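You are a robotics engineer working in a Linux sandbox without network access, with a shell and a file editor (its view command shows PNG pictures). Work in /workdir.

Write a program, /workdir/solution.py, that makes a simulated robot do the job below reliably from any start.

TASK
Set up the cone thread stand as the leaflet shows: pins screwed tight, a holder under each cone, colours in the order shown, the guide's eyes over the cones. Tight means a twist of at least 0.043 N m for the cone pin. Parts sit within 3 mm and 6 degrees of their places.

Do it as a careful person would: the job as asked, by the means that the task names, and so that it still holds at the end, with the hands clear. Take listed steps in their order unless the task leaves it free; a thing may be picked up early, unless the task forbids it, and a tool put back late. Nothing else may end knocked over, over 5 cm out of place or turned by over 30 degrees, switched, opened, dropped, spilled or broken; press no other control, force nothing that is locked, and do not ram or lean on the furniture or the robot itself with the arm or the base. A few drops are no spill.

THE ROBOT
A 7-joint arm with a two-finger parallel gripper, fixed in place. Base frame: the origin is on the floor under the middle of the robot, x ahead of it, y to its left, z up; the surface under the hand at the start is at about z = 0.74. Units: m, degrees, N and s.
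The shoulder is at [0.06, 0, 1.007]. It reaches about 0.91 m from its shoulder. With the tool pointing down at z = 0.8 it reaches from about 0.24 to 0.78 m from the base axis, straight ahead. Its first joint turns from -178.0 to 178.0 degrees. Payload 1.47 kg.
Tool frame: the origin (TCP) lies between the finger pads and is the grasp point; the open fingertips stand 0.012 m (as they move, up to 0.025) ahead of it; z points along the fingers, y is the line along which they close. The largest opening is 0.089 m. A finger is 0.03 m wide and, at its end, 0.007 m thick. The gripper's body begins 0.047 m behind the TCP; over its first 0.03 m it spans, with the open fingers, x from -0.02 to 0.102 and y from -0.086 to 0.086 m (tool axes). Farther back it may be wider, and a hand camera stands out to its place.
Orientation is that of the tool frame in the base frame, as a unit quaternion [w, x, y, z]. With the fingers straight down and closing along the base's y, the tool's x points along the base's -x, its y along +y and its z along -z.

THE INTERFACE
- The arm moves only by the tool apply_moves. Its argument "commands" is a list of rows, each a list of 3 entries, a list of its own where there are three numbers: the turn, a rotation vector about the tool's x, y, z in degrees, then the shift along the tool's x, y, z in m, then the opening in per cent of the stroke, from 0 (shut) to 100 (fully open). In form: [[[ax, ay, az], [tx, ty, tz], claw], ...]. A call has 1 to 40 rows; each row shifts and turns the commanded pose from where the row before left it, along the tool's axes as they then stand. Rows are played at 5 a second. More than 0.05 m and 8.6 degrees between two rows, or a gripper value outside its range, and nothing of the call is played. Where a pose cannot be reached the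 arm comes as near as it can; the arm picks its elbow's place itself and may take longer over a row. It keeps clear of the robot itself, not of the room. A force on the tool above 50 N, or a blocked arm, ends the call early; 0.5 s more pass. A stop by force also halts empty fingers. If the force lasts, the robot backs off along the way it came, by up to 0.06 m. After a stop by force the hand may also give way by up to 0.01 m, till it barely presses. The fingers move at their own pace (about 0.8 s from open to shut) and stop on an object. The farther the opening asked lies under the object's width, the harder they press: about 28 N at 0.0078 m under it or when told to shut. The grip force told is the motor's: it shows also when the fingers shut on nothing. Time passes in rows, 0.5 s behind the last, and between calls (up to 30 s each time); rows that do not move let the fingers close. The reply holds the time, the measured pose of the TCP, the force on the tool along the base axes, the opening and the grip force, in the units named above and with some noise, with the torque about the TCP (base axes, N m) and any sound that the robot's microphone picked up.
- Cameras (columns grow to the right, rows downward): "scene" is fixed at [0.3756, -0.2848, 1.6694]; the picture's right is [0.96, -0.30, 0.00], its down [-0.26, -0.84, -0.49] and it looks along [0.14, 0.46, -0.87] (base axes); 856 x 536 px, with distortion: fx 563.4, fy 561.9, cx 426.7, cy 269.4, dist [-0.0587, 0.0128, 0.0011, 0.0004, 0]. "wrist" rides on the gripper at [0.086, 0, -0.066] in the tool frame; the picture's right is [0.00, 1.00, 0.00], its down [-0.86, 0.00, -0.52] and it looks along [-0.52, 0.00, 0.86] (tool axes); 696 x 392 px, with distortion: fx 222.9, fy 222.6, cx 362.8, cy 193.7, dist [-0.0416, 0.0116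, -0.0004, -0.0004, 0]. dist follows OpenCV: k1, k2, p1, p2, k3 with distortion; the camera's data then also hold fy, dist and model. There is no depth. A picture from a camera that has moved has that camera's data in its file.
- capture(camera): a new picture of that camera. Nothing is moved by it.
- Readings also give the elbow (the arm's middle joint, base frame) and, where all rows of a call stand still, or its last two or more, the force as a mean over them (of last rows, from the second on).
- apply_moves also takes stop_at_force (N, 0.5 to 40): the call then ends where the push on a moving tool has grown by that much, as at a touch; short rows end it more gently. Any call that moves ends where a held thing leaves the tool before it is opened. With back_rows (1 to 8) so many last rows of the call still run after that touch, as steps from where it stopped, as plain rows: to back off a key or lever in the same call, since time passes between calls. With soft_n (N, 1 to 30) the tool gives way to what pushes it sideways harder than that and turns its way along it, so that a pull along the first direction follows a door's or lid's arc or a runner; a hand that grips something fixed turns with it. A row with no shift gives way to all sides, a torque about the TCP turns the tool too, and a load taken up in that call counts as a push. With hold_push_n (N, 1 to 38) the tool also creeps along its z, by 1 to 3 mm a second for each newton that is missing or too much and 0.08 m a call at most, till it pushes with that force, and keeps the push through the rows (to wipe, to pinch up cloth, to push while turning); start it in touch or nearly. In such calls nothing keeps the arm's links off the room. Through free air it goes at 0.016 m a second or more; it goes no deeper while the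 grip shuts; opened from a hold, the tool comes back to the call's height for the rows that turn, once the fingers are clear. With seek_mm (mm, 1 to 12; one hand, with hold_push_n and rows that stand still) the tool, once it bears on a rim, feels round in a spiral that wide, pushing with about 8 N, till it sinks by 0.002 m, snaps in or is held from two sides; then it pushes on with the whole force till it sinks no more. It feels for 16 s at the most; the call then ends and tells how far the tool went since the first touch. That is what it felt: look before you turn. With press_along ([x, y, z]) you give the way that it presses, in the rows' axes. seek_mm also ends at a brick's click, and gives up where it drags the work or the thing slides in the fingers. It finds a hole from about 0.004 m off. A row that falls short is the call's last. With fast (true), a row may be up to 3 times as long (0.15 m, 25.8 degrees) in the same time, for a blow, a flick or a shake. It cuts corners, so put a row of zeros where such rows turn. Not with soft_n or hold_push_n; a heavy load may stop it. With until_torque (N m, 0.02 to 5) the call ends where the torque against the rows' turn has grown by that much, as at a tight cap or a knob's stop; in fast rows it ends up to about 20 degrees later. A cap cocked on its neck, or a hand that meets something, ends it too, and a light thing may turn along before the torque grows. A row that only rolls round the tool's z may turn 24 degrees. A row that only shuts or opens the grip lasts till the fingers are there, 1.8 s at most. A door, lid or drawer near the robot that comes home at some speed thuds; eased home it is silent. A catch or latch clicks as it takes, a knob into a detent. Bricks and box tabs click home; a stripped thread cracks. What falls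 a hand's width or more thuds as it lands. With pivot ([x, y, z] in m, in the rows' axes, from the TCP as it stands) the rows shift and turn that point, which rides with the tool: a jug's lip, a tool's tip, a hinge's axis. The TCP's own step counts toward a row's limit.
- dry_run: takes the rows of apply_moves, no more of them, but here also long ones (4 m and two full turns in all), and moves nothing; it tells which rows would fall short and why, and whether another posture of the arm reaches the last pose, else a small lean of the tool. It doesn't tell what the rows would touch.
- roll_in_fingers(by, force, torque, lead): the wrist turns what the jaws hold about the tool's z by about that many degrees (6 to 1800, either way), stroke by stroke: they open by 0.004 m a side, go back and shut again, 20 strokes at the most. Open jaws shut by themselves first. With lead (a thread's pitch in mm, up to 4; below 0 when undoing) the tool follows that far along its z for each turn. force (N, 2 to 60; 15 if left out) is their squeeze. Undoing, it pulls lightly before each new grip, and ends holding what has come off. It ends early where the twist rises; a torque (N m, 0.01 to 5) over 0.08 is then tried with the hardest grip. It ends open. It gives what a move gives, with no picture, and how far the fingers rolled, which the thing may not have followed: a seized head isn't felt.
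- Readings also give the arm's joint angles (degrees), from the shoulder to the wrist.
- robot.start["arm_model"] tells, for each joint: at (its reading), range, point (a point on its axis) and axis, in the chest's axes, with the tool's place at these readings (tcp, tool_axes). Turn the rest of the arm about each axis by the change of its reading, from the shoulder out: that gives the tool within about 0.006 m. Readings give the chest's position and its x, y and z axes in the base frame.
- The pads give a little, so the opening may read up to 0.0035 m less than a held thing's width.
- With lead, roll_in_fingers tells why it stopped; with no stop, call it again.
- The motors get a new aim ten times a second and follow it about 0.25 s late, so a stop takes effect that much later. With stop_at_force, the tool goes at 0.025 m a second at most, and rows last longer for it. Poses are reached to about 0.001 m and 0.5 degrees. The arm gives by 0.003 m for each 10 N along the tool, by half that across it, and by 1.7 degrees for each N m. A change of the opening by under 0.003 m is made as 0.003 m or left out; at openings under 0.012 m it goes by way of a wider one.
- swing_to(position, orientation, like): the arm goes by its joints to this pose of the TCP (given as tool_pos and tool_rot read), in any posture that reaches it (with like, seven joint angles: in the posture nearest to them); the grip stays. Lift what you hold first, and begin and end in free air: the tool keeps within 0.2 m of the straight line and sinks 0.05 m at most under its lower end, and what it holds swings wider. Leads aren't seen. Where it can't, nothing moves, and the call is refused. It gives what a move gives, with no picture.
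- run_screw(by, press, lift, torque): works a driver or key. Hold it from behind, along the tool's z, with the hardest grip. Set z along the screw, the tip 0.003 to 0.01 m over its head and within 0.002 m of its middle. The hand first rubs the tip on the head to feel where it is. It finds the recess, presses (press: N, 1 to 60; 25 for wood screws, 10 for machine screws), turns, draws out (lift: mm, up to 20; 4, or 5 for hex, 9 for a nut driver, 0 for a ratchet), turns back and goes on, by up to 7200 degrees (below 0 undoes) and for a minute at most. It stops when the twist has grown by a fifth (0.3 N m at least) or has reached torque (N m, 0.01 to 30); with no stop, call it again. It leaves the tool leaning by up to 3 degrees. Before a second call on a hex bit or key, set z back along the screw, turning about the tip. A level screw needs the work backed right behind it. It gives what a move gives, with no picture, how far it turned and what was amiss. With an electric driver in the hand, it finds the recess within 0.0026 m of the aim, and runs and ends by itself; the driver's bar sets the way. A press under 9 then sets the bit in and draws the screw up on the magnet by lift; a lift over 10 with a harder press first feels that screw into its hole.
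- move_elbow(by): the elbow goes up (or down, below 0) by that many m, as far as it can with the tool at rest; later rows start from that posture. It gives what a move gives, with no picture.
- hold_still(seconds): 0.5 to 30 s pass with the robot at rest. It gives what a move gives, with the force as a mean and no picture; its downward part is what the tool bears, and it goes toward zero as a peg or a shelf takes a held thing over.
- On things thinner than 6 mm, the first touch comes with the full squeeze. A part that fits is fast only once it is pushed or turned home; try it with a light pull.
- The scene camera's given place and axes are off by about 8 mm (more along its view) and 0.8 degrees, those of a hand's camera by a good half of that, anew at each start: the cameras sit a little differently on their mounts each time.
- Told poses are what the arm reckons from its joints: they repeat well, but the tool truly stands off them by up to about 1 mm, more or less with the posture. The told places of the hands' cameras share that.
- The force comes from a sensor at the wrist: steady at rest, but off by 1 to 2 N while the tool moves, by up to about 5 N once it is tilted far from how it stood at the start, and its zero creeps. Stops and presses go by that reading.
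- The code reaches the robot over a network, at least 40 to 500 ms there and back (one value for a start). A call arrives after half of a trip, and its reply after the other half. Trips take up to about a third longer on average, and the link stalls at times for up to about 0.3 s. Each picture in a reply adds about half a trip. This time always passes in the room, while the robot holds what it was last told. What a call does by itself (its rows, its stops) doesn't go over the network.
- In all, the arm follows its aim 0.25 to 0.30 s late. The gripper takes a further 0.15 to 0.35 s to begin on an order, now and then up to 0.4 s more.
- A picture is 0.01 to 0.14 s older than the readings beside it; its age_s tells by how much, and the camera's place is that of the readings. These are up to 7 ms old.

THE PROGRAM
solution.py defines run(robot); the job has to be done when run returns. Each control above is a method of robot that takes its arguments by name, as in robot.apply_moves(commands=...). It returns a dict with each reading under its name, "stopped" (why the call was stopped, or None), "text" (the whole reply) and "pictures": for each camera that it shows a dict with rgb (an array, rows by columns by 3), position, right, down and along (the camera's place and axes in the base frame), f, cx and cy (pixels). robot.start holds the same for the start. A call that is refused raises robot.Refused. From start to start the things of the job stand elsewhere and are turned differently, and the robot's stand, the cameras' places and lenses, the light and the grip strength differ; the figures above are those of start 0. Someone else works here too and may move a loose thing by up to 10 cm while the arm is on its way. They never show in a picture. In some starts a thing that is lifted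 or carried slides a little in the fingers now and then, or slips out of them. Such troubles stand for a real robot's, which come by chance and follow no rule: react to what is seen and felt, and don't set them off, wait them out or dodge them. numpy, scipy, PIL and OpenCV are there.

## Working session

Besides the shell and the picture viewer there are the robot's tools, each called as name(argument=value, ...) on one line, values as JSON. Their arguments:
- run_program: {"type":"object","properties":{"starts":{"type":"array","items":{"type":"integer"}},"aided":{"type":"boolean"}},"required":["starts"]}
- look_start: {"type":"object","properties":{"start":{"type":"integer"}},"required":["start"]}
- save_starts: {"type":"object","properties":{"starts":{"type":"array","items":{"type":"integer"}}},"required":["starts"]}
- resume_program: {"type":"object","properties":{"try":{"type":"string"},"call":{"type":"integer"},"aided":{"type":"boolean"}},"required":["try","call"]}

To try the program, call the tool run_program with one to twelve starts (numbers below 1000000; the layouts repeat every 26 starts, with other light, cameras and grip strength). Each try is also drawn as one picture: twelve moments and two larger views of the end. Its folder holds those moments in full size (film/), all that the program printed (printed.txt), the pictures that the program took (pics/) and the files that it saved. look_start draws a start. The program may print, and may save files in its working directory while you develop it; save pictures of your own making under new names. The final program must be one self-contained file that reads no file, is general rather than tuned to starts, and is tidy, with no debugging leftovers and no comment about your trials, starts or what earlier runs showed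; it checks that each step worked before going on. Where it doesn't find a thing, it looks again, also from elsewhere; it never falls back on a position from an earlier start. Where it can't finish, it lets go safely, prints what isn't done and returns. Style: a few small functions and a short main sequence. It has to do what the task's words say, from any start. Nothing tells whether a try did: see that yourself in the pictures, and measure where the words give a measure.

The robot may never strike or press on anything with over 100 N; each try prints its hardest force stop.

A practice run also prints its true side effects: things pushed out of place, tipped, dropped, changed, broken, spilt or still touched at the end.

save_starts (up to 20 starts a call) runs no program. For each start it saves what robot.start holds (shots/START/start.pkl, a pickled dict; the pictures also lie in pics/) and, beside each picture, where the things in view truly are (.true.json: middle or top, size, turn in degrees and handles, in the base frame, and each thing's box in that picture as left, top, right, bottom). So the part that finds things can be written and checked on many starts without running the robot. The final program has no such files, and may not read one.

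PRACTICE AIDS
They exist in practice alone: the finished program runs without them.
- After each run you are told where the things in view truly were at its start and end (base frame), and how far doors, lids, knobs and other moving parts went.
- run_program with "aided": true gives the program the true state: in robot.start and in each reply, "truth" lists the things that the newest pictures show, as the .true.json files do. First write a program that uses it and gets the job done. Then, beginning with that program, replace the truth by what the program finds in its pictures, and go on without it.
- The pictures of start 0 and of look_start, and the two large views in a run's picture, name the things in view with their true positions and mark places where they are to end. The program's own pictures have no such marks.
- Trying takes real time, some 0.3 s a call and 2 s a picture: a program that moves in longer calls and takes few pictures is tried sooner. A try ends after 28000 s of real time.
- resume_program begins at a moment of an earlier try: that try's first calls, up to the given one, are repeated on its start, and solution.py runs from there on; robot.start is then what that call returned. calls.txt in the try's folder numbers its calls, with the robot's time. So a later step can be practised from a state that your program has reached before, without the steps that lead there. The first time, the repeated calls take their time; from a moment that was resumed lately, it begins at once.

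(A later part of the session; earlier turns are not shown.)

run_program(starts=[1,2,3,9,14,21], aided=true)

```text
start 1: the program ran to its end; ended at 66 s after 36 calls; force stops 0; side effects: none; picture: runs/011_start1/film.png
truly, at the start (base frame, m): cone stand base middle [0.659, 0.291, 0.764], turned 168.0 degrees; cone holder middle [0.402, 0.085, 0.757], turned 83.0 degrees; thread cone middle [0.721, 0.113, 0.79], turned 102.0 degrees; cone holder middle [0.601, 0.109, 0.757], turned 14.0 degrees; thread cone middle [0.406, -0.037, 0.79], turned 106.0 degrees; cone holder middle [0.512, 0.155, 0.757], turned 79.0 degrees; thread cone middle [0.657, -0.039, 0.79], turned -173.0 degrees; square mast middle [0.65, 0.475, 0.834], turned -90.0 degrees; thread guide middle [0.427, 0.453, 0.753], turned -100.0 degrees; cone pin middle [0.51, 0.475, 0.784], turned -90.0 degrees; cone pin middle [0.555, 0.475, 0.784], turned -90.0 degrees; cone pin middle [0.6, 0.475, 0.784], turned -90.0 degrees; plain roller middle [0.56, -0.11, 0.758], turned -90.0 degrees; leader roller middle [0.568, -0.166, 0.758], turned -90.0 degrees; leader roller middle [0.568, -0.222, 0.758], turned -90.0 degrees; plain roller middle [0.56, -0.278, 0.758], turned -90.0 degrees
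truly, at the end (base frame, m): cone stand base middle [0.659, 0.291, 0.764], turned 168.0 degrees; cone holder middle [0.402, 0.085, 0.757], turned 83.0 degrees; thread cone middle [0.721, 0.113, 0.79], turned 102.0 degrees; cone holder middle [0.601, 0.109, 0.757], turned 14.0 degrees; thread cone middle [0.406, -0.037, 0.79], turned 106.0 degrees; cone holder middle [0.512, 0.155, 0.757], turned 79.0 degrees; thread cone middle [0.657, -0.039, 0.79], turned -173.0 degrees; square mast middle [0.65, 0.475, 0.834], turned -90.0 degrees; thread guide middle [0.427, 0.453, 0.753], turned -100.0 degrees; cone pin middle [0.51, 0.475, 0.784], turned -90.0 degrees; cone pin middle [0.555, 0.475, 0.784], turned -90.0 degrees; cone pin middle [0.6, 0.475, 0.784], turned -90.0 degrees; binding pack middle [0.47, 0.785, 0.748], turned -6.0 degrees; address label middle [0.673, 0.78, 0.815], turned -90.0 degrees; label feeder middle [0.711, 0.78, 0.777], turned -90.0 degrees
[28.8, -14.1, -31.4, 124.7, -12.7, 39.6, 9.2] [5.100e-02 1.000e-03 1.305e+00] [0.0489, -0.0379, 1.3019] 0
[42.1, -12.3, -15.9, 124.8, -6.0, 39.2, 4.5] [ 0.052 -0.004  1.305] [0.0601, -0.02, 1.3041] 0
[55.6, -11.8, -0.4, 124.7, -0.5, 39.1, 0.6] [ 0.055 -0.007  1.305] [0.0559, -0.0068, 1.3052] 0
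[73.1, -11.9, 11.3, 124.6, 3.7, 39.0, -2.3] [ 0.059 -0.008  1.305] [0.047, -0.007, 1.3039] 0
calib None [-0.5 -0.2 -0.4] [32.2, 43.8, -12.1, 54.9, 8.7, 81.9, 131.4] [ 0.006 -0.014  0.002] -135 0.025 20.9
calib None [-0.8 -0.1 -0.1] [24.7, 43.6, 2.2, 54.5, -1.5, 82.1, 45.9] [-0.001  0.003  0.001] -45 0.024 25.3
calib None [-1.2 -0.3 -0.3] [17.3, 44.0, 16.4, 55.2, -11.6, 82.1, -39.8] [-0.01   0.018  0.002] 45 0.026 29.3
calib None [-0.9 -0.2 -0.3] [10.7, 46.4, 30.2, 54.4, -21.5, 83.9, -125.8] [-0.019  0.034  0.009] 135 0.025 33.5
holder None [-1.9  0.5 -0.4] [-10.4, -30.2, 27.0, 159.8, 23.1, 34.6, -16.3] [ 0.014 -0.065  0.007] -1 0.41 39.1
cone None [-2.3 -0.5 -0.2] [-12.2, 35.1, 27.7, 89.1, -21.6, 45.7, 12.8] [-0.01   0.053  0.008] 0 0.106 42.6
holder None [-2.  -0.3  0.3] [-20.8, 12.8, 33.1, 120.9, -12.4, 33.9, 9.2] [-0.007  0.032  0.002] -1 0.223 45.1
cone None [-2.2  1.1 -0.3] [-26.1, -30.9, 22.4, 161.2, 20.0, 34.0, -14.4] [-0.007 -0.056  0.006] 0 0.415 48.1
holder None [-1.9  0.4  0.5] [-20.6, -2.6, 39.8, 136.9, 2.7, 30.2, -1.3] [ 0.003 -0.008 -0.   ] -1 0.293 51.1
cone None [-2.8 -0.5 -0.2] [-28.5, 20.7, 26.7, 109.8, -14.9, 37.4, 10.1] [0.002 0.041 0.003] 0 0.178 54.1
mast None [-1.2 -0.1  0.8] [32.4, 51.7, 23.9, 46.5, -34.3, 72.2, 53.1] [-0.019  0.017  0.006] -47 0.015 59.2
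pin None [-0.8  0.1  0.9] [20.2, 48.5, 44.5, 68.0, -32.6, 75.9, -17.5] [-0.058  0.048  0.023] 33 0.052 63.1
guide None [-1.3  0.2  1. ] [6.3, 26.2, 47.2, 108.7, -29.2, 40.9, 19.9] [-0.062  0.051  0.014] 0 0.178 65.7

start 2: the program ran to its end; ended at 63 s after 36 calls; force stops 0; side effects: none; picture: runs/011_start2/film.png
truly, at the start (base frame, m): cone stand base middle [0.212, 0.625, 0.764], turned 133.0 degrees; cone holder middle [0.358, 0.295, 0.757], turned 61.0 degrees; thread cone middle [0.23, 0.435, 0.79], turned -142.0 degrees; cone holder middle [0.368, 0.433, 0.757], turned -10.0 degrees; thread cone middle [0.177, 0.333, 0.79], turned 24.0 degrees; cone holder middle [0.268, 0.74, 0.757], turned 163.0 degrees; thread cone middle [0.402, 0.557, 0.79], turned 13.0 degrees; square mast middle [0.088, 0.76, 0.834], turned -45.0 degrees; thread guide middle [0.037, 0.537, 0.753], turned 79.0 degrees; cone pin middle [-0.011, 0.661, 0.784], turned -45.0 degrees; cone pin middle [0.021, 0.693, 0.784], turned -45.0 degrees; cone pin middle [0.053, 0.725, 0.784], turned -45.0 degrees; plain roller middle [0.439, 0.283, 0.758], turned -45.0 degrees; leader roller middle [0.484, 0.249, 0.758], turned -45.0 degrees; leader roller middle [0.523, 0.209, 0.758], turned -45.0 degrees; plain roller middle [0.557, 0.164, 0.758], turned -45.0 degrees
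truly, at the end (base frame, m): cone stand base middle [0.212, 0.625, 0.764], turned 133.0 degrees; cone holder middle [0.358, 0.295, 0.757], turned 61.0 degrees; thread cone middle [0.23, 0.435, 0.79], turned -142.0 degrees; cone holder middle [0.368, 0.433, 0.757], turned -10.0 degrees; thread cone middle [0.177, 0.333, 0.79], turned 24.0 degrees; cone holder middle [0.268, 0.74, 0.757], turned 163.0 degrees; thread cone middle [0.402, 0.557, 0.79], turned 13.0 degrees; square mast middle [0.088, 0.76, 0.834], turned -45.0 degrees; thread guide middle [0.037, 0.537, 0.753], turned 79.0 degrees; cone pin middle [-0.011, 0.661, 0.784], turned -45.0 degrees; cone pin middle [0.021, 0.693, 0.784], turned -45.0 degrees; cone pin middle [0.053, 0.725, 0.784], turned -45.0 degrees
truly, parts that move: pink mailer right inner wall turns from 90 (shut) to 0 (open) degrees: 0 at the start, 0 to 0 on the way, 0 at the end
[25.4, -13.4, -28.3, 124.4, -10.7, 40.0, 7.6] [5.200e-02 1.000e-03 1.305e+00] [0.0499, -0.0321, 1.3028] 0
[38.6, -12.1, -12.7, 124.6, -4.8, 39.2, 3.6] [ 0.052 -0.004  1.305] [0.0581, -0.016, 1.3039] 0
[55.8, -11.7, -0.5, 124.6, -0.8, 39.2, 1.0] [ 0.055 -0.007  1.305] [0.0559, -0.0071, 1.3049] -1
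[69.1, -12.1, 15.0, 124.6, 5.0, 39.2, -3.5] [ 0.059 -0.008  1.305] [0.0431, -0.0061, 1.3041] 0
calib None [-0.6  1.1  0.3] [72.1, 36.9, 6.9, 65.7, -4.2, 77.7, 137.2] [-0.01   0.002  0.001] -135 0.045 19.3
calib None [-0.7  0.8  0. ] [63.3, 38.1, 21.3, 65.9, -13.4, 78.2, 51.9] [-0.032  0.007  0.003] -45 0.045 23.3
calib None [-0.3  0.8  0.1] [55.3, 41.2, 35.5, 65.1, -22.9, 80.4, -33.5] [-0.052  0.009  0.011] 45 0.044 27.5
calib None [-0.5  0.8  0.2] [48.5, 45.3, 49.1, 64.7, -32.8, 83.0, -119.3] [-0.073  0.01   0.023] 135 0.045 31.5
holder None [-0.6  0.3 -0.1] [5.5, -16.4, 40.4, 147.9, 20.3, 30.9, -14.6] [ 0.037 -0.04   0.005] 0 0.349 37.7
cone None [-0.2  0.4  0.6] [10.6, -6.7, 58.4, 138.5, 10.5, 30.5, -7.4] [ 0.027 -0.012  0.002] 0 0.301 40.5
holder None [-0.2  0.3 -0.1] [5.9, 11.6, 49.5, 125.2, -15.7, 32.9, 11.3] [-0.036  0.024  0.004] 0 0.241 42.9
cone None [-1.   0.9  0.5] [30.1, -35.3, 43.6, 158.1, 38.7, 39.4, -28.0] [ 0.109 -0.044  0.024] 0 0.408 45.7
holder None [ 0.2  0.4 -0.5] [49.2, 49.7, 34.7, 78.0, -47.4, 28.4, 27.7] [-0.077  0.02   0.02 ] -1 0.082 49.6
cone None [-0.3  0.4  0.2] [25.8, 35.9, 40.8, 93.1, -32.0, 46.4, 19.3] [-0.071  0.04   0.017] 0 0.122 52.6
mast None [-0.   0.7 -0.1] [79.6, 53.9, 31.5, 44.2, -41.9, 76.1, 58.5] [-0.031 -0.005  0.009] -51 0.013 56.5
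pin None [0.5 1.1 0.5] [69.5, 53.9, 50.4, 61.9, -39.0, 80.0, -11.6] [-0.077 -0.015  0.029] 29 0.041 60.3
guide None [-0.5  0.5  0.2] [35.1, 21.4, 63.1, 120.7, -31.6, 38.0, 22.3] [-0.087 -0.01   0.016] 0 0.227 62.9

start 3: the program ran to its end; ended at 70 s after 36 calls; force stops 0; side effects: none; picture: runs/011_start3/film.png
truly, at the start (base frame, m): cone stand base middle [0.572, 0.304, 0.764], turned -93.0 degrees; cone holder middle [0.541, 0.099, 0.757], turned 13.0 degrees; thread cone middle [0.721, 0.287, 0.79], turned 11.0 degrees; cone holder middle [0.426, 0.152, 0.757], turned -119.0 degrees; thread cone middle [0.426, 0.363, 0.79], turned 50.0 degrees; cone holder middle [0.718, 0.026, 0.757], turned -129.0 degrees; thread cone middle [0.565, 0.013, 0.79], turned -71.0 degrees; square mast middle [0.65, 0.475, 0.834], turned -90.0 degrees; thread guide middle [0.62, 0.652, 0.753], turned 176.0 degrees; cone pin middle [0.51, 0.475, 0.784], turned -90.0 degrees; cone pin middle [0.555, 0.475, 0.784], turned -90.0 degrees; cone pin middle [0.6, 0.475, 0.784], turned -90.0 degrees; plain roller middle [0.56, -0.11, 0.758], turned -90.0 degrees; leader roller middle [0.568, -0.166, 0.758], turned -90.0 degrees; leader roller middle [0.568, -0.222, 0.758], turned -90.0 degrees; plain roller middle [0.56, -0.278, 0.758], turned -90.0 degrees
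truly, at the end (base frame, m): cone stand base middle [0.572, 0.304, 0.764], turned -93.0 degrees; thread cone middle [0.721, 0.287, 0.79], turned 11.0 degrees; cone holder middle [0.426, 0.152, 0.757], turned -119.0 degrees; thread cone middle [0.426, 0.363, 0.79], turned 50.0 degrees; cone holder middle [0.718, 0.026, 0.757], turned -129.0 degrees; thread cone middle [0.565, 0.013, 0.79], turned -71.0 degrees; square mast middle [0.65, 0.475, 0.834], turned -90.0 degrees; thread guide middle [0.62, 0.652, 0.753], turned 176.0 degrees; cone pin middle [0.51, 0.475, 0.784], turned -90.0 degrees; cone pin middle [0.555, 0.475, 0.784], turned -90.0 degrees; cone pin middle [0.6, 0.475, 0.784], turned -90.0 degrees; address label middle [0.673, 0.78, 0.815], turned -90.0 degrees; label feeder middle [0.711, 0.78, 0.777], turned -90.0 degrees; binding pack middle [0.47, 0.785, 0.748], turned -6.0 degrees; pink mailer right inner wall middle [0.515, 0.895, 0.741], turned to 0.0 degrees (shut 90.0, open 0.0); pink mailer right wall top middle [0.515, 0.927, 0.741], turned to 0.0 degrees (shut 90.0, open 0.0)
truly, parts that move: pink mailer right inner wall turns from 90 (shut) to 0 (open) degrees: 0 at the start, 0 to 0 on the way, 0 at the end; pink mailer right wall top turns from 90 (shut) to 0 (open) degrees: 0 at the start, 0 to 0 on the way, 0 at the end
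[28.2, -14.0, -31.0, 124.6, -11.7, 39.7, 8.3] [5.100e-02 1.000e-03 1.305e+00] [0.049, -0.0371, 1.3021] 0
[41.3, -12.1, -15.1, 124.6, -5.9, 39.4, 4.5] [ 0.052 -0.004  1.305] [0.0602, -0.018, 1.3039] -1
[54.8, -11.7, 0.3, 124.5, -0.3, 39.4, 0.6] [ 0.055 -0.007  1.305] [0.0551, -0.0061, 1.305] -1
[71.8, -11.9, 12.6, 124.5, 3.9, 39.2, -2.3] [ 0.059 -0.008  1.305] [0.0459, -0.0059, 1.3041] -1
calib None [-0.9 -0.3  0.2] [40.0, 25.2, -12.0, 84.3, 5.5, 71.3, 131.7] [ 0.009 -0.015  0.001] -135 0.09 21.7
calib None [-0.8 -0.1  0.3] [29.7, 24.6, 1.3, 84.5, -0.5, 70.9, 45.4] [-0.001  0.002  0.   ] -45 0.091 26.1
calib None [-1.   0.2  0.4] [19.4, 25.2, 14.6, 84.5, -6.6, 71.1, -40.7] [-0.011  0.018  0.002] 45 0.091 30.4
calib None [-0.7 -0.2  0.1] [8.7, 27.0, 28.6, 84.5, -13.2, 71.7, -126.9] [-0.023  0.035  0.005] 135 0.092 34.8
holder None [-1.6  0.3  0.1] [2.0, 0.4, 9.7, 134.3, -0.1, 30.3, 0.3] [-0. -0. -0.] 0 0.281 40.9
cone None [-1.3 -0.6  0.1] [15.9, 43.6, 11.5, 71.2, -10.1, 51.2, 5.4] [-0.009  0.019  0.001] 0 0.057 44.0
holder None [-1.5  0.6 -0.6] [10.0, -17.9, 13.4, 152.7, 7.3, 30.0, -4.6] [ 0.008 -0.02   0.   ] -1 0.37 47.6
cone None [-0.5  0.6 -0.3] [19.5, 5.4, 25.5, 128.8, -4.0, 31.5, 3.3] [-0.008  0.009  0.   ] 0 0.255 50.6
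holder None [-1.9 -0.6  0. ] [-1.7, 29.5, 4.7, 93.8, -3.8, 41.6, 2.6] [-0.     0.009  0.   ] 0 0.119 55.1
cone None [-2.2  0.2 -0.1] [-3.6, 2.7, 5.2, 131.7, -0.8, 30.5, 0.7] [0.    0.001 0.   ] 0 0.268 57.7
mast None [-0.5 -0.1 -0.6] [38.9, 50.5, 8.7, 46.5, -21.7, 70.0, 49.0] [-0.007  0.006  0.002] -47 0.014 62.4
pin None [ 0.3  0.3 -0.7] [29.1, 43.7, 28.0, 69.0, -20.1, 72.1, -23.3] [-0.036  0.031  0.008] 33 0.053 66.7
guide None [ 1.3  0.1 -0.9] [40.8, 64.1, 17.0, 45.8, -21.4, 37.2, 8.7] [-0.017  0.014  0.005] -1 0.014 70.0

start 9: the program ran to its end; ended at 64 s after 36 calls; force stops 0; side effects: none; picture: runs/011_start9/film.png
truly, at the start (base frame, m): cone stand base middle [0.596, 0.384, 0.764], turned 179.0 degrees; cone holder middle [0.402, 0.219, 0.757], turned 165.0 degrees; thread cone middle [0.509, 0.218, 0.79], turned 32.0 degrees; cone holder middle [0.649, 0.044, 0.757], turned 72.0 degrees; thread cone middle [0.367, 0.324, 0.79], turned 36.0 degrees; cone holder middle [0.617, 0.259, 0.757], turned 76.0 degrees; thread cone middle [0.437, 0.113, 0.79], turned -67.0 degrees; square mast middle [0.6, 0.475, 0.834], turned -90.0 degrees; thread guide middle [0.513, 0.645, 0.753], turned 107.0 degrees; cone pin middle [0.46, 0.475, 0.784], turned -90.0 degrees; cone pin middle [0.505, 0.475, 0.784], turned -90.0 degrees; cone pin middle [0.55, 0.475, 0.784], turned -90.0 degrees; plain roller middle [0.51, -0.11, 0.758], turned -90.0 degrees; leader roller middle [0.518, -0.166, 0.758], turned -90.0 degrees; leader roller middle [0.518, -0.222, 0.758], turned -90.0 degrees; plain roller middle [0.51, -0.278, 0.758], turned -90.0 degrees
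truly, at the end (base frame, m): cone stand base middle [0.596, 0.384, 0.764], turned 179.0 degrees; cone holder middle [0.402, 0.219, 0.757], turned 165.0 degrees; thread cone middle [0.509, 0.278, 0.79], turned 32.0 degrees; cone holder middle [0.649, 0.044, 0.757], turned 72.0 degrees; thread cone middle [0.367, 0.324, 0.79], turned 36.0 degrees; thread cone middle [0.437, 0.113, 0.79], turned -67.0 degrees; square mast middle [0.6, 0.475, 0.834], turned -90.0 degrees; thread guide middle [0.513, 0.645, 0.753], turned 107.0 degrees; cone pin middle [0.46, 0.475, 0.784], turned -90.0 degrees; cone pin middle [0.505, 0.475, 0.784], turned -90.0 degrees; address label middle [0.623, 0.78, 0.815], turned -90.0 degrees; binding pack middle [0.42, 0.785, 0.748], turned -6.0 degrees; label feeder middle [0.661, 0.78, 0.777], turned -90.0 degrees; pink mailer right inner wall middle [0.465, 0.895, 0.741], turned to 0.0 degrees (shut 90.0, open 0.0); pink mailer right wall top middle [0.465, 0.927, 0.741], turned to 0.0 degrees (shut 90.0, open 0.0); pink mailer right outer wall middle [0.465, 0.961, 0.741], turned to -0.0 degrees (shut 90.0, open 0.0)
truly, parts that move: pink mailer right inner wall turns from 90 (shut) to 0 (open) degrees: 0 at the start, 0 to 0 on the way, 0 at the end; pink mailer right wall top turns from 90 (shut) to 0 (open) degrees: 0 at the start, 0 to 0 on the way, 0 at the end; pink mailer right outer wall turns from 90 (shut) to 0 (open) degrees: -0 at the start, -0 to -0 on the way, -0 at the end
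[26.6, -13.8, -29.5, 124.7, -11.1, 39.6, 7.9] [5.100e-02 1.000e-03 1.305e+00] [0.0489, -0.034, 1.3018] 0
[39.8, -12.2, -13.7, 124.7, -5.4, 39.2, 4.2] [ 0.052 -0.004  1.305] [0.059, -0.017, 1.3039] -1
[53.5, -11.7, 1.6, 124.7, 0.2, 39.0, 0.1] [ 0.055 -0.007  1.305] [0.0541, -0.006, 1.3049] 0
[71.2, -12.1, 13.0, 124.7, 4.6, 39.0, -2.9] [ 0.059 -0.008  1.305] [0.0449, -0.0069, 1.3041] -1
calib None [-0.1  0.1  0. ] [41.3, 41.3, -10.0, 58.8, 6.7, 80.3, 132.1] [ 0.008 -0.011  0.   ] -135 0.031 19.7
calib None [-0.3 -0.1  0.1] [33.0, 41.0, 4.7, 58.9, -3.1, 80.1, 46.7] [-0.004  0.005  0.   ] -45 0.032 23.9
calib None [ 0.   0.1 -0.1] [24.9, 42.2, 19.2, 58.8, -12.8, 80.7, -39.0] [-0.015  0.021  0.003] 45 0.032 28.0
calib None [-0.4  0.4 -0.4] [17.8, 44.8, 33.2, 58.2, -22.8, 82.5, -124.5] [-0.029  0.035  0.01 ] 135 0.031 32.2
holder None [-1.   0.5  0.3] [2.7, -17.9, 31.4, 150.6, 17.0, 30.6, -12.0] [ 0.025 -0.04   0.003] -1 0.361 37.5
cone None [-1.   0.2 -0.4] [-6.5, 2.2, 32.4, 132.8, -2.0, 30.1, 1.8] [-0.002  0.005  0.   ] 0 0.274 39.7
holder None [-1.5 -0.3 -0.1] [-16.5, 18.8, 22.2, 111.5, -11.6, 36.7, 8.0] [-0.002  0.031  0.002] 0 0.184 42.7
cone None [-1.2  0.6 -0.2] [5.6, -10.0, 41.6, 143.0, 12.3, 29.8, -8.5] [ 0.024 -0.024  0.002] -1 0.323 46.6
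holder None [-1.1 -0.4 -0.5] [-2.0, 24.7, 30.1, 105.1, -18.9, 39.5, 12.6] [-0.023  0.045  0.006] 0 0.161 49.8
cone None [-1.7  1.  -0.3] [-9.2, -20.2, 27.5, 152.9, 17.3, 31.1, -12.2] [ 0.013 -0.045  0.004] -1 0.373 52.5
mast None [-0.5  0.1  0.2] [27.2, 45.6, 33.8, 60.0, -41.7, 70.1, 61.3] [-0.037  0.03   0.012] -51 0.037 56.6
pin None [-0.4  1.3  0.3] [13.2, 45.7, 54.9, 80.1, -37.4, 73.4, -9.3] [-0.085  0.061  0.035] 30 0.084 60.6
guide None [0.8 0.4 0.7] [27.4, 51.8, 40.8, 77.5, -53.9, 31.1, 30.3] [-0.077  0.05   0.028] 0 0.082 63.5

start 14: the program ran to its end; ended at 67 s after 36 calls; force stops 0; side effects: none; picture: runs/011_start14/film.png
truly, at the start (base frame, m): cone stand base middle [0.579, 0.304, 0.764], turned 162.0 degrees; cone holder middle [0.396, -0.272, 0.757], turned 120.0 degrees; thread cone middle [0.564, -0.106, 0.79], turned -61.0 degrees; cone holder middle [0.638, -0.333, 0.757], turned 4.0 degrees; thread cone middle [0.431, -0.09, 0.79], turned 37.0 degrees; cone holder middle [0.64, -0.013, 0.757], turned -145.0 degrees; thread cone middle [0.476, 0.033, 0.79], turned -44.0 degrees; square mast middle [0.6, 0.175, 0.834], turned -90.0 degrees; thread guide middle [0.364, 0.079, 0.753], turned -91.0 degrees; cone pin middle [0.46, 0.175, 0.784], turned -90.0 degrees; cone pin middle [0.505, 0.175, 0.784], turned -90.0 degrees; cone pin middle [0.55, 0.175, 0.784], turned -90.0 degrees; cone stand leaflet middle [0.818, -0.047, 0.873], turned -95.0 degrees
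truly, at the end (base frame, m): cone stand base middle [0.579, 0.304, 0.764], turned 162.0 degrees; cone holder middle [0.396, -0.272, 0.757], turned 120.0 degrees; thread cone middle [0.564, -0.106, 0.79], turned -61.0 degrees; cone holder middle [0.638, -0.333, 0.757], turned 4.0 degrees; thread cone middle [0.431, -0.09, 0.79], turned 37.0 degrees; cone holder middle [0.64, -0.013, 0.757], turned -145.0 degrees; thread cone middle [0.476, 0.033, 0.79], turned -44.0 degrees; square mast middle [0.6, 0.175, 0.834], turned -90.0 degrees; thread guide middle [0.364, 0.079, 0.753], turned -91.0 degrees; cone pin middle [0.46, 0.175, 0.784], turned -90.0 degrees; cone pin middle [0.505, 0.175, 0.784], turned -90.0 degrees; cone pin middle [0.55, 0.175, 0.784], turned -90.0 degrees; binding pack middle [0.42, 0.485, 0.748], turned -6.0 degrees; cone stand leaflet middle [0.818, -0.047, 0.873], turned -95.0 degrees
truly, parts that move: pink mailer right inner wall turns from 90 (shut) to 0 (open) degrees: 0 at the start, 0 to 0 on the way, 0 at the end; pink mailer right wall top turns from 90 (shut) to 0 (open) degrees: 0 at the start, 0 to 0 on the way, 0 at the end; pink mailer right front ear turns from 90 (shut) to 0 (open) degrees: -0 at the start, -0 to -0 on the way, -0 at the end
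[25.8, -13.5, -28.7, 124.6, -10.9, 39.5, 8.0] [5.200e-02 1.000e-03 1.305e+00] [0.0501, -0.033, 1.303] 0
[39.1, -12.1, -13.1, 124.7, -4.8, 39.2, 3.8] [ 0.052 -0.004  1.305] [0.0591, -0.0161, 1.3039] 0
[56.1, -11.9, -1.0, 124.9, -0.2, 38.8, 0.2] [ 0.055 -0.007  1.305] [0.0561, -0.0079, 1.3048] 0
[69.4, -12.1, 14.8, 124.6, 5.1, 39.0, -3.7] [ 0.059 -0.008  1.305] [0.043, -0.0059, 1.304] 0
calib None [-0.8 -0.3  0.2] [39.2, 26.3, -11.5, 82.6, 5.3, 71.6, 131.7] [ 0.008 -0.014  0.001] -135 0.086 20.5
calib None [-1.   0.1 -0.2] [28.9, 25.9, 2.1, 82.8, -1.1, 71.3, 45.9] [-0.001  0.003  0.   ] -45 0.086 24.8
calib None [-1.  -0.2  0. ] [18.4, 26.7, 15.7, 82.6, -7.5, 71.8, -40.3] [-0.012  0.02   0.001] 45 0.085 28.8
calib None [-1.  -0.2  0.1] [7.9, 28.9, 30.0, 82.2, -14.6, 72.9, -126.2] [-0.025  0.038  0.005] 135 0.085 33.1
holder None [-2.8  0.2  0.1] [-36.4, -10.5, -2.8, 146.1, -1.2, 29.5, 1.1] [ 0.001  0.002 -0.   ] 0 0.337 41.0
cone None [-2.4 -0.2 -0.5] [-21.5, 4.6, 9.6, 129.4, -1.5, 31.2, 1.2] [ 0.     0.003 -0.   ] 0 0.258 44.1
holder None [-2.8 -0.8 -0.4] [-30.2, 31.3, 0.2, 90.9, -0.6, 43.0, 0.3] [0.    0.001 0.001] 0 0.11 47.1
cone None [-2.6  0.2  0.3] [-21.5, -21.2, 8.4, 155.6, 5.3, 30.6, -3.8] [-0.004 -0.015  0.   ] 0 0.384 50.6
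holder None [-2.   0.  -0.8] [-14.7, 16.2, 14.1, 114.4, -6.6, 35.1, 5.1] [0.    0.018 0.001] -1 0.195 53.5
cone None [-1.7  0.5  0.1] [-11.5, -13.8, 16.6, 148.8, 7.2, 29.8, -5.1] [ 0.001 -0.02   0.   ] -1 0.35 56.1
mast None [-1.2 -0.4 -0.8] [-7.1, 6.7, 27.8, 114.8, -14.8, 41.5, 29.9] [-0.005  0.014  0.   ] -27 0.197 59.0
pin None [-1.6  0.3 -0.5] [-6.4, -2.3, 29.9, 130.2, 1.6, 51.8, -57.2] [ 0.002 -0.005 -0.   ] 56 0.262 63.1
guide None [-1.7  1.   0.1] [-13.8, -34.4, 30.2, 161.5, 27.9, 37.1, -20.1] [ 0.016 -0.081  0.012] 0 0.42 66.8

start 21: the program ran to its end; ended at 63 s after 36 calls; force stops 0; side effects: none; picture: runs/011_start21/film.png
truly, at the start (base frame, m): cone stand base middle [0.628, 0.31, 0.764], turned 5.0 degrees; cone holder middle [0.433, 0.271, 0.757], turned 7.0 degrees; thread cone middle [0.683, 0.048, 0.79], turned -98.0 degrees; cone holder middle [0.558, -0.018, 0.757], turned 167.0 degrees; thread cone middle [0.489, 0.177, 0.79], turned -20.0 degrees; cone holder middle [0.688, 0.182, 0.757], turned -166.0 degrees; thread cone middle [0.47, 0.013, 0.79], turned 106.0 degrees; square mast middle [0.65, 0.475, 0.834], turned -90.0 degrees; thread guide middle [0.663, 0.607, 0.753], turned 179.0 degrees; cone pin middle [0.51, 0.475, 0.784], turned -90.0 degrees; cone pin middle [0.555, 0.475, 0.784], turned -90.0 degrees; cone pin middle [0.6, 0.475, 0.784], turned -90.0 degrees
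truly, at the end (base frame, m): cone stand base middle [0.628, 0.31, 0.764], turned 5.0 degrees; cone holder middle [0.433, 0.271, 0.757], turned 7.0 degrees; thread cone middle [0.683, 0.048, 0.79], turned -98.0 degrees; cone holder middle [0.558, -0.018, 0.757], turned 167.0 degrees; thread cone middle [0.489, 0.177, 0.79], turned -20.0 degrees; cone holder middle [0.688, 0.182, 0.757], turned -166.0 degrees; thread cone middle [0.47, 0.013, 0.79], turned 106.0 degrees; square mast middle [0.65, 0.475, 0.834], turned -90.0 degrees; thread guide middle [0.663, 0.607, 0.753], turned 179.0 degrees; cone pin middle [0.51, 0.475, 0.784], turned -90.0 degrees; cone pin middle [0.555, 0.475, 0.784], turned -90.0 degrees; cone pin middle [0.6, 0.475, 0.784], turned -90.0 degrees; address label middle [0.673, 0.78, 0.815], turned -90.0 degrees; label feeder middle [0.711, 0.78, 0.777], turned -90.0 degrees; binding pack middle [0.47, 0.785, 0.748], turned -6.0 degrees; pink mailer right inner wall middle [0.515, 0.895, 0.741], turned to 0.0 degrees (shut 90.0, open 0.0)
truly, parts that move: pink mailer right inner wall turns from 90 (shut) to 0 (open) degrees: 0 at the start, 0 to 0 on the way, 0 at the end
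[25.5, -13.5, -28.5, 124.5, -10.4, 39.8, 7.2] [5.100e-02 1.000e-03 1.305e+00] [0.0489, -0.0332, 1.3033] 1
[38.7, -12.1, -12.7, 124.6, -5.0, 39.2, 3.9] [ 0.052 -0.004  1.305] [0.0581, -0.0159, 1.3041] -1
[56.0, -11.8, -0.8, 124.8, -0.6, 39.0, 0.5] [ 0.055 -0.007  1.305] [0.0561, -0.0079, 1.3051] 0
[69.3, -12.0, 14.8, 124.5, 5.0, 39.3, -3.5] [ 0.059 -0.007  1.305] [0.043, -0.0061, 1.3041] 0
calib None [-1.  -0.5  0.1] [36.7, 37.8, -13.3, 65.0, 8.5, 78.1, 130.7] [ 0.009 -0.017  0.002] -135 0.043 19.9
calib None [-0.7 -0.2  0. ] [27.7, 37.6, 1.6, 64.3, -1.1, 78.3, 45.7] [-0.001  0.002  0.   ] -45 0.042 24.0
calib None [-1.1 -0.2 -0.3] [18.6, 38.0, 16.4, 65.1, -10.4, 78.1, -39.8] [-0.013  0.021  0.003] 45 0.044 28.0
calib None [-0.7 -0.4 -0.1] [10.3, 40.7, 31.0, 64.2, -20.2, 80.1, -125.0] [-0.024  0.038  0.008] 135 0.042 32.1
holder None [-0.7  0.4  0.3] [8.7, -5.4, 27.6, 140.2, 4.6, 29.7, -3.2] [ 0.007 -0.011  0.001] 0 0.308 37.2
cone None [-1.5 -0.1  0.2] [-5.2, 23.8, 10.8, 102.9, -6.9, 38.9, 4.8] [-0.002  0.018  0.001] 0 0.151 40.7
holder None [-2.1  0.2 -0.2] [-11.2, 1.7, 9.1, 132.8, -0.2, 30.7, 0.3] [-0.001  0.002  0.001] 0 0.274 43.0
cone None [-1.3  0.4  0.1] [1.9, -4.7, 20.8, 139.7, 2.5, 29.7, -1.5] [ 0.004 -0.007  0.   ] -1 0.306 45.6
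holder None [-1.1 -0.4 -1. ] [3.6, 29.7, 15.0, 94.6, -11.0, 41.8, 6.8] [-0.008  0.027  0.002] 0 0.123 48.3
cone None [-1.6  0.3 -0.6] [-8.0, -14.8, 10.2, 150.1, 5.1, 29.8, -3.4] [-0.    -0.014  0.001] 0 0.357 51.4
mast None [-0.3  0.1 -0.2] [34.0, 51.7, 20.3, 45.8, -31.3, 71.9, 51.8] [-0.016  0.014  0.005] -46 0.014 55.8
pin None [ 0.1 -0.1 -0.3] [22.1, 47.2, 40.6, 68.3, -29.3, 74.6, -18.9] [-0.052  0.044  0.019] 33 0.053 59.6
guide None [ 0.8  0.1 -0.3] [32.6, 65.6, 26.7, 45.1, -32.4, 39.1, 12.4] [-0.023  0.023  0.01 ] 0 0.014 63.1
```

```bash
cd /workdir; ls runs; cut -c1-200 runs/*_start21/printed.txt
```

```text
002_start1
004_start0
005_start0
006_start0
007_start0
008_start0
009_start0
010_start0
011_start1
011_start14
011_start2
011_start21
011_start3
011_start9
[25.5, -13.5, -28.5, 124.5, -10.4, 39.8, 7.2] [5.100e-02 1.000e-03 1.305e+00] [0.0489, -0.0332, 1.3033] 1
[38.7, -12.1, -12.7, 124.6, -5.0, 39.2, 3.9] [ 0.052 -0.004  1.305] [0.0581, -0.0159, 1.3041] -1
[56.0, -11.8, -0.8, 124.8, -0.6, 39.0, 0.5] [ 0.055 -0.007  1.305] [0.0561, -0.0079, 1.3051] 0
[69.3, -12.0, 14.8, 124.5, 5.0, 39.3, -3.5] [ 0.059 -0.007  1.305] [0.043, -0.0061, 1.3041] 0
calib None [-1.  -0.5  0.1] [36.7, 37.8, -13.3, 65.0, 8.5, 78.1, 130.7] [ 0.009 -0.017  0.002] -135 0.043 19.9
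calib None [-0.7 -0.2  0. ] [27.7, 37.6, 1.6, 64.3, -1.1, 78.3, 45.7] [-0.001  0.002  0.   ] -45 0.042 24.0
calib None [-1.1 -0.2 -0.3] [18.6, 38.0, 16.4, 65.1, -10.4, 78.1, -39.8] [-0.013  0.021  0.003] 45 0.044 28.0
calib None [-0.7 -0.4 -0.1] [10.3, 40.7, 31.0, 64.2, -20.2, 80.1, -125.0] [-0.024  0.038  0.008] 135 0.042 32.1
holder None [-0.7  0.4  0.3] [8.7, -5.4, 27.6, 140.2, 4.6, 29.7, -3.2] [ 0.007 -0.011  0.001] 0 0.308 37.2
cone None [-1.5 -0.1  0.2] [-5.2, 23.8, 10.8, 102.9, -6.9, 38.9, 4.8] [-0.002  0.018  0.001] 0 0.151 40.7
holder None [-2.1  0.2 -0.2] [-11.2, 1.7, 9.1, 132.8, -0.2, 30.7, 0.3] [-0.001  0.002  0.001] 0 0.274 43.0
cone None [-1.3  0.4  0.1] [1.9, -4.7, 20.8, 139.7, 2.5, 29.7, -1.5] [ 0.004 -0.007  0.   ] -1 0.306 45.6
holder None [-1.1 -0.4 -1. ] [3.6, 29.7, 15.0, 94.6, -11.0, 41.8, 6.8] [-0.008  0.027  0.002] 0 0.123 48.3
cone None [-1.6  0.3 -0.6] [-8.0, -14.8, 10.2, 150.1, 5.1, 29.8, -3.4] [-0.    -0.014  0.001] 0 0.357 51.4
mast None [-0.3  0.1 -0.2] [34.0, 51.7, 20.3, 45.8, -31.3, 71.9, 51.8] [-0.016  0.014  0.005] -46 0.014 55.8
pin None [ 0.1 -0.1 -0.3] [22.1, 47.2, 40.6, 68.3, -29.3, 74.6, -18.9] [-0.052  0.044  0.019] 33 0.053 59.6
guide None [ 0.8  0.1 -0.3] [32.6, 65.6, 26.7, 45.1, -32.4, 39.1, 12.4] [-0.023  0.023  0.01 ] 0 0.014 63.1
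```

```bash
cd /workdir && ls && ls src dev runs && cat src/p1_shapes.py
```

```text
dev
mont.py
pics
runs
shots
solution.py
src
start0
tmp
dev:
collect.py
ex1.py
ex2.py
ex3.py
ex4.py
ex_lib.py
geo.py
m1.py
m2.py
m3.py
m4.py
m5.py
r1.py
truth.py

runs:
002_start1
004_start0
005_start0
006_start0
007_start0
008_start0
009_start0
010_start0
011_start1
011_start14
011_start2
011_start21
011_start3
011_start9

src:
p1_shapes.py
p3_arm.py
"""Sets up the cone thread stand in the leaflet's order: pins, holders, cones, mast, guide.

Parts are found by fitting their outlines to the hand camera's pictures, and seated by touch.
Poses are 4x4 matrices in the base frame; shapes are written in mm, all else in m and degrees.
"""
from dataclasses import dataclass, field
from functools import lru_cache

import cv2
import numpy as np
from numpy.linalg import inv, norm
from scipy.spatial import ConvexHull
from scipy.spatial.transform import Rotation

MM = 0.001
TABLE = 0.74
UP = np.array([0.0, 0.0, 1.0])


class Trouble(Exception):
    """A step did not work out."""


# ---------------------------------------------------------------- poses

def frame(position=(0, 0, 0), yaw=0.0, pitch=0.0):
    pose = np.eye(4)
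    pose[:3, :3] = Rotation.from_euler("ZY", [yaw, pitch], degrees=True).as_matrix()
    pose[:3, 3] = position
    return pose


def nudge(change):
    """The pose given by three shifts and a rotation vector in radians."""
    pose = np.eye(4)
    pose[:3, :3] = cv2.Rodrigues(np.array(change[3:6], float))[0]
    pose[:3, 3] = change[:3]
    return pose


def apply(pose, points):
    return np.asarray(points) @ pose[:3, :3].T + pose[:3, 3]


def shifted(pose, by):
    return frame(by) @ pose


def bearing(vector):
    return np.degrees(np.arctan2(vector[1], vector[0]))


def wrap(angle):
    return (angle + 180) % 360 - 180


def unit(vectors):
    return vectors / (norm(vectors, axis=-1, keepdims=True) + 1e-12)


def hand(position, heading, tilt=0.0):
    """A tool pose with a level closing line: the camera lies towards heading, the fingers lean that way by tilt."""
    return frame(position, heading, -tilt) @ np.diag([1.0, -1, -1, 1])


def heading_of(tool):
    return bearing(np.cross(UP, tool[:3, 1]))


def tilt_of(tool):
    return np.degrees(np.arctan2(tool[2, 0], -tool[2, 2]))


# ---------------------------------------------------------------- shapes

def along_edges(edges, step):
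    """Points about step apart on the edges, and the index of the edge that each lies on."""
    ends = np.cumsum(norm(edges[:, 1] - edges[:, 0], axis=1))
    at = np.arange(step / 2, ends[-1], step)
    index = np.searchsorted(ends, at)
    back = (ends[index] - at)[:, None] * unit(edges[index, 1] - edges[index, 0])
    return edges[index, 1] - back, index


class Solid:
    """A convex piece of a shape. A dark one is darker than what lies round it."""

    def __init__(self, corners, dark=False):
        self.corners, self.dark = np.array(corners, float) * MM, dark
        hull = ConvexHull(self.corners)
        self.planes = hull.equations
        self.faces = np.array([(a, b) for a, near in enumerate(hull.neighbors) for b in near if a < b])
        self.edges = self.corners[[np.intersect1d(*hull.simplices[pair]) for pair in self.faces]]

    def heights(self, points):
        return points @ self.planes[:, :3].T + self.planes[:, 3]

    def outline(self, eye, step):
        """Points on the silhouette seen from eye, with their directions along it and outwards."""
        facing = self.heights(eye)[self.faces] > 0
        edges = self.edges[facing[:, 0] != facing[:, 1]]
        points, index = along_edges(edges, min(step, np.ptp(self.corners, axis=0).max() / 4))
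        return points, unit(edges[index, 1] - edges[index, 0]), unit(points - self.corners.mean(0))

    def hides(self, eye, points, margin=0.0):
        """Whether the piece, grown by margin, lies between eye and each point."""
        near, far = self.heights(eye) - margin, self.heights(points) - margin
        cut = near / (near - far + 1e-15)
        enters, leaves = np.where(far < near, cut, 0).max(1), np.where(far > near, cut, 1).min(1)
        return np.maximum(enters, 0) < np.minimum(leaves, 1)


def turned(*rings, at=(0, 0), dark=False):
    """A round solid from (height, radius) pairs."""
    angles = np.radians(np.arange(0, 360, 12))
    return Solid([(at[0] + r * np.cos(a), at[1] + r * np.sin(a), z) for z, r in rings for a in angles], dark)


def boxy(*levels, dark=False):
    """A square-edged solid from (height, x range, y range) levels."""
    return Solid([(x, y, z) for z, xs, ys in levels for x in xs for y in ys], dark)


def block(xs, ys, zs, dark=False):
    return boxy(*[(z, xs, ys) for z in zs], dark=dark)


def bore(z, radius, at=(0, 0)):
    return turned((z, radius), (z + 0.05, radius), at=at, dark=True)


@dataclass(eq=False)
class Kind:
    """A kind of part, with its origin under its middle."""
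    name: str
    solids: list
    marks: list = field(default_factory=list)       # dark openings in its upper faces
    width: float = 0.0                              # where the fingers take it
    grip_level: float = 0.0                         # how far down on it the fingers reach
    square: bool = False

    def __post_init__(self):
        points = np.vstack([along_edges(solid.edges, 3 * MM)[0] for solid in self.solids])
        self.cloud = points[np.unique(np.round(points / (8 * MM)), axis=0, return_index=True)[1]]
        self.height = max(solid.corners[:, 2].max() for solid in self.solids)


HOLES = [(-80, -19), (0, -19), (80, -19)]           # on the base, left to right with the socket behind
SOCKET = (0, 41)
RACK_PINS = [(-70, 0), (-25, 0), (20, 0)]
RACK_MAST = (70, 0)

BASE = Kind("base", [block((-125, 125), (-61, 61), (3, 18), True), block((-13, 13), (28, 54), (18, 48))],
            [bore(18, 3.7, at) for at in HOLES] + [block((-6.4, 6.4), (34.6, 47.4), (48, 48.05), True)],
            width=0.026, grip_level=0.024, square=True)
RACK = Kind("rack", [block((-94, 94), (-24, 24), (0, 22), True)])
PIN = Kind("pin", [turned((9, 5), (79, 5), (81, 3)), turned((0, 3), (9, 3))], width=0.010, grip_level=0.046)
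HOLDER = Kind("holder", [turned((4, 19.6), (31, 16.5), (34, 14.5)), turned((0, 25), (4, 25))], [bore(34, 5.3)],
              width=0.038, grip_level=0.011)
CONE = Kind("cone", [turned((5, 25), (9, 28), (86, 20), (91, 16)), turned((0, 23), (100, 14.5))], [bore(100, 11.8)],
            width=0.043, grip_level=0.070)
MAST = Kind("mast", [block((-6, 6), (-6, 6), (0, 180))], width=0.012, grip_level=0.145, square=True)
GUIDE = Kind("guide", [block((-13, 13), (-13, 13), (0, 26), True), block((-80, 80), (-1.8, 1.8), (0.2, 3.8))]
             + [block((x - 1.8, x + 1.8), (-53, 0), (0.2, 3.8)) for x in (-80, 0, 80)]
             + [turned((0, 7), (4, 7), at=(x, -60)) for x in (-80, 0, 80)],
             width=0.026, grip_level=0.007, square=True)


@dataclass(eq=False)
class Part:
    kind: Kind
    pose: np.ndarray
    colour: str = ""
    fitted: bool = False

    @property
    def position(self):
        return self.pose[:3, 3]

    def spot(self, at, height):
        """The pose of a place on this part, given in mm."""
        return self.pose @ frame(np.array([*at, height]) * MM)


def finger_reach(opening):
    """How far the fingertips stand ahead of the TCP."""
    return 0.055 * np.sqrt(1 - (opening / 0.11 - 0.148) ** 2) - 0.0295


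@lru_cache(maxsize=None)
def hand_solids(opening_mm):
    """The gripper and its camera in the tool frame; the camera's own pieces come last."""
    half, tip = opening_mm / 2, finger_reach(opening_mm * MM) / MM
    solids = [boxy((-47, (-20, 20), (-50, 50)), (-100, (-31, 31), (-57, 57)), (-150, (-40, 40), (-48, 48)),
                   (-250, (-42, 42), (-42, 42))), block((-57, -28), (-22, 22), (-128, -76))]
    for side in (-1, 1):
        y = side * (half + np.array([0, 7, 13, 24]))
        knuckle = side * np.array([35, 62 + 0.27 * opening_mm])
        solids += [boxy((tip, (-15, 15), y[:2]), (tip - 20, (-15, 15), y[[0, 2]]), (tip - 52, (-15, 15), y[[0, 2]])),
                   boxy((tip - 36, (-13, 13), y[[1, 3]]), (tip - 55, (-13, 13), y[[0, 3]]),
                        (-62, (-13, 13), knuckle), (-90, (-13, 13), knuckle))]
    return solids + [boxy((-92, (72, 104), (-18, 18)), (-54, (72, 104), (-18, 18))),
                     boxy((-125, (25, 45), (-6, 6)), (-80, (72, 90), (-6, 6)))]
```

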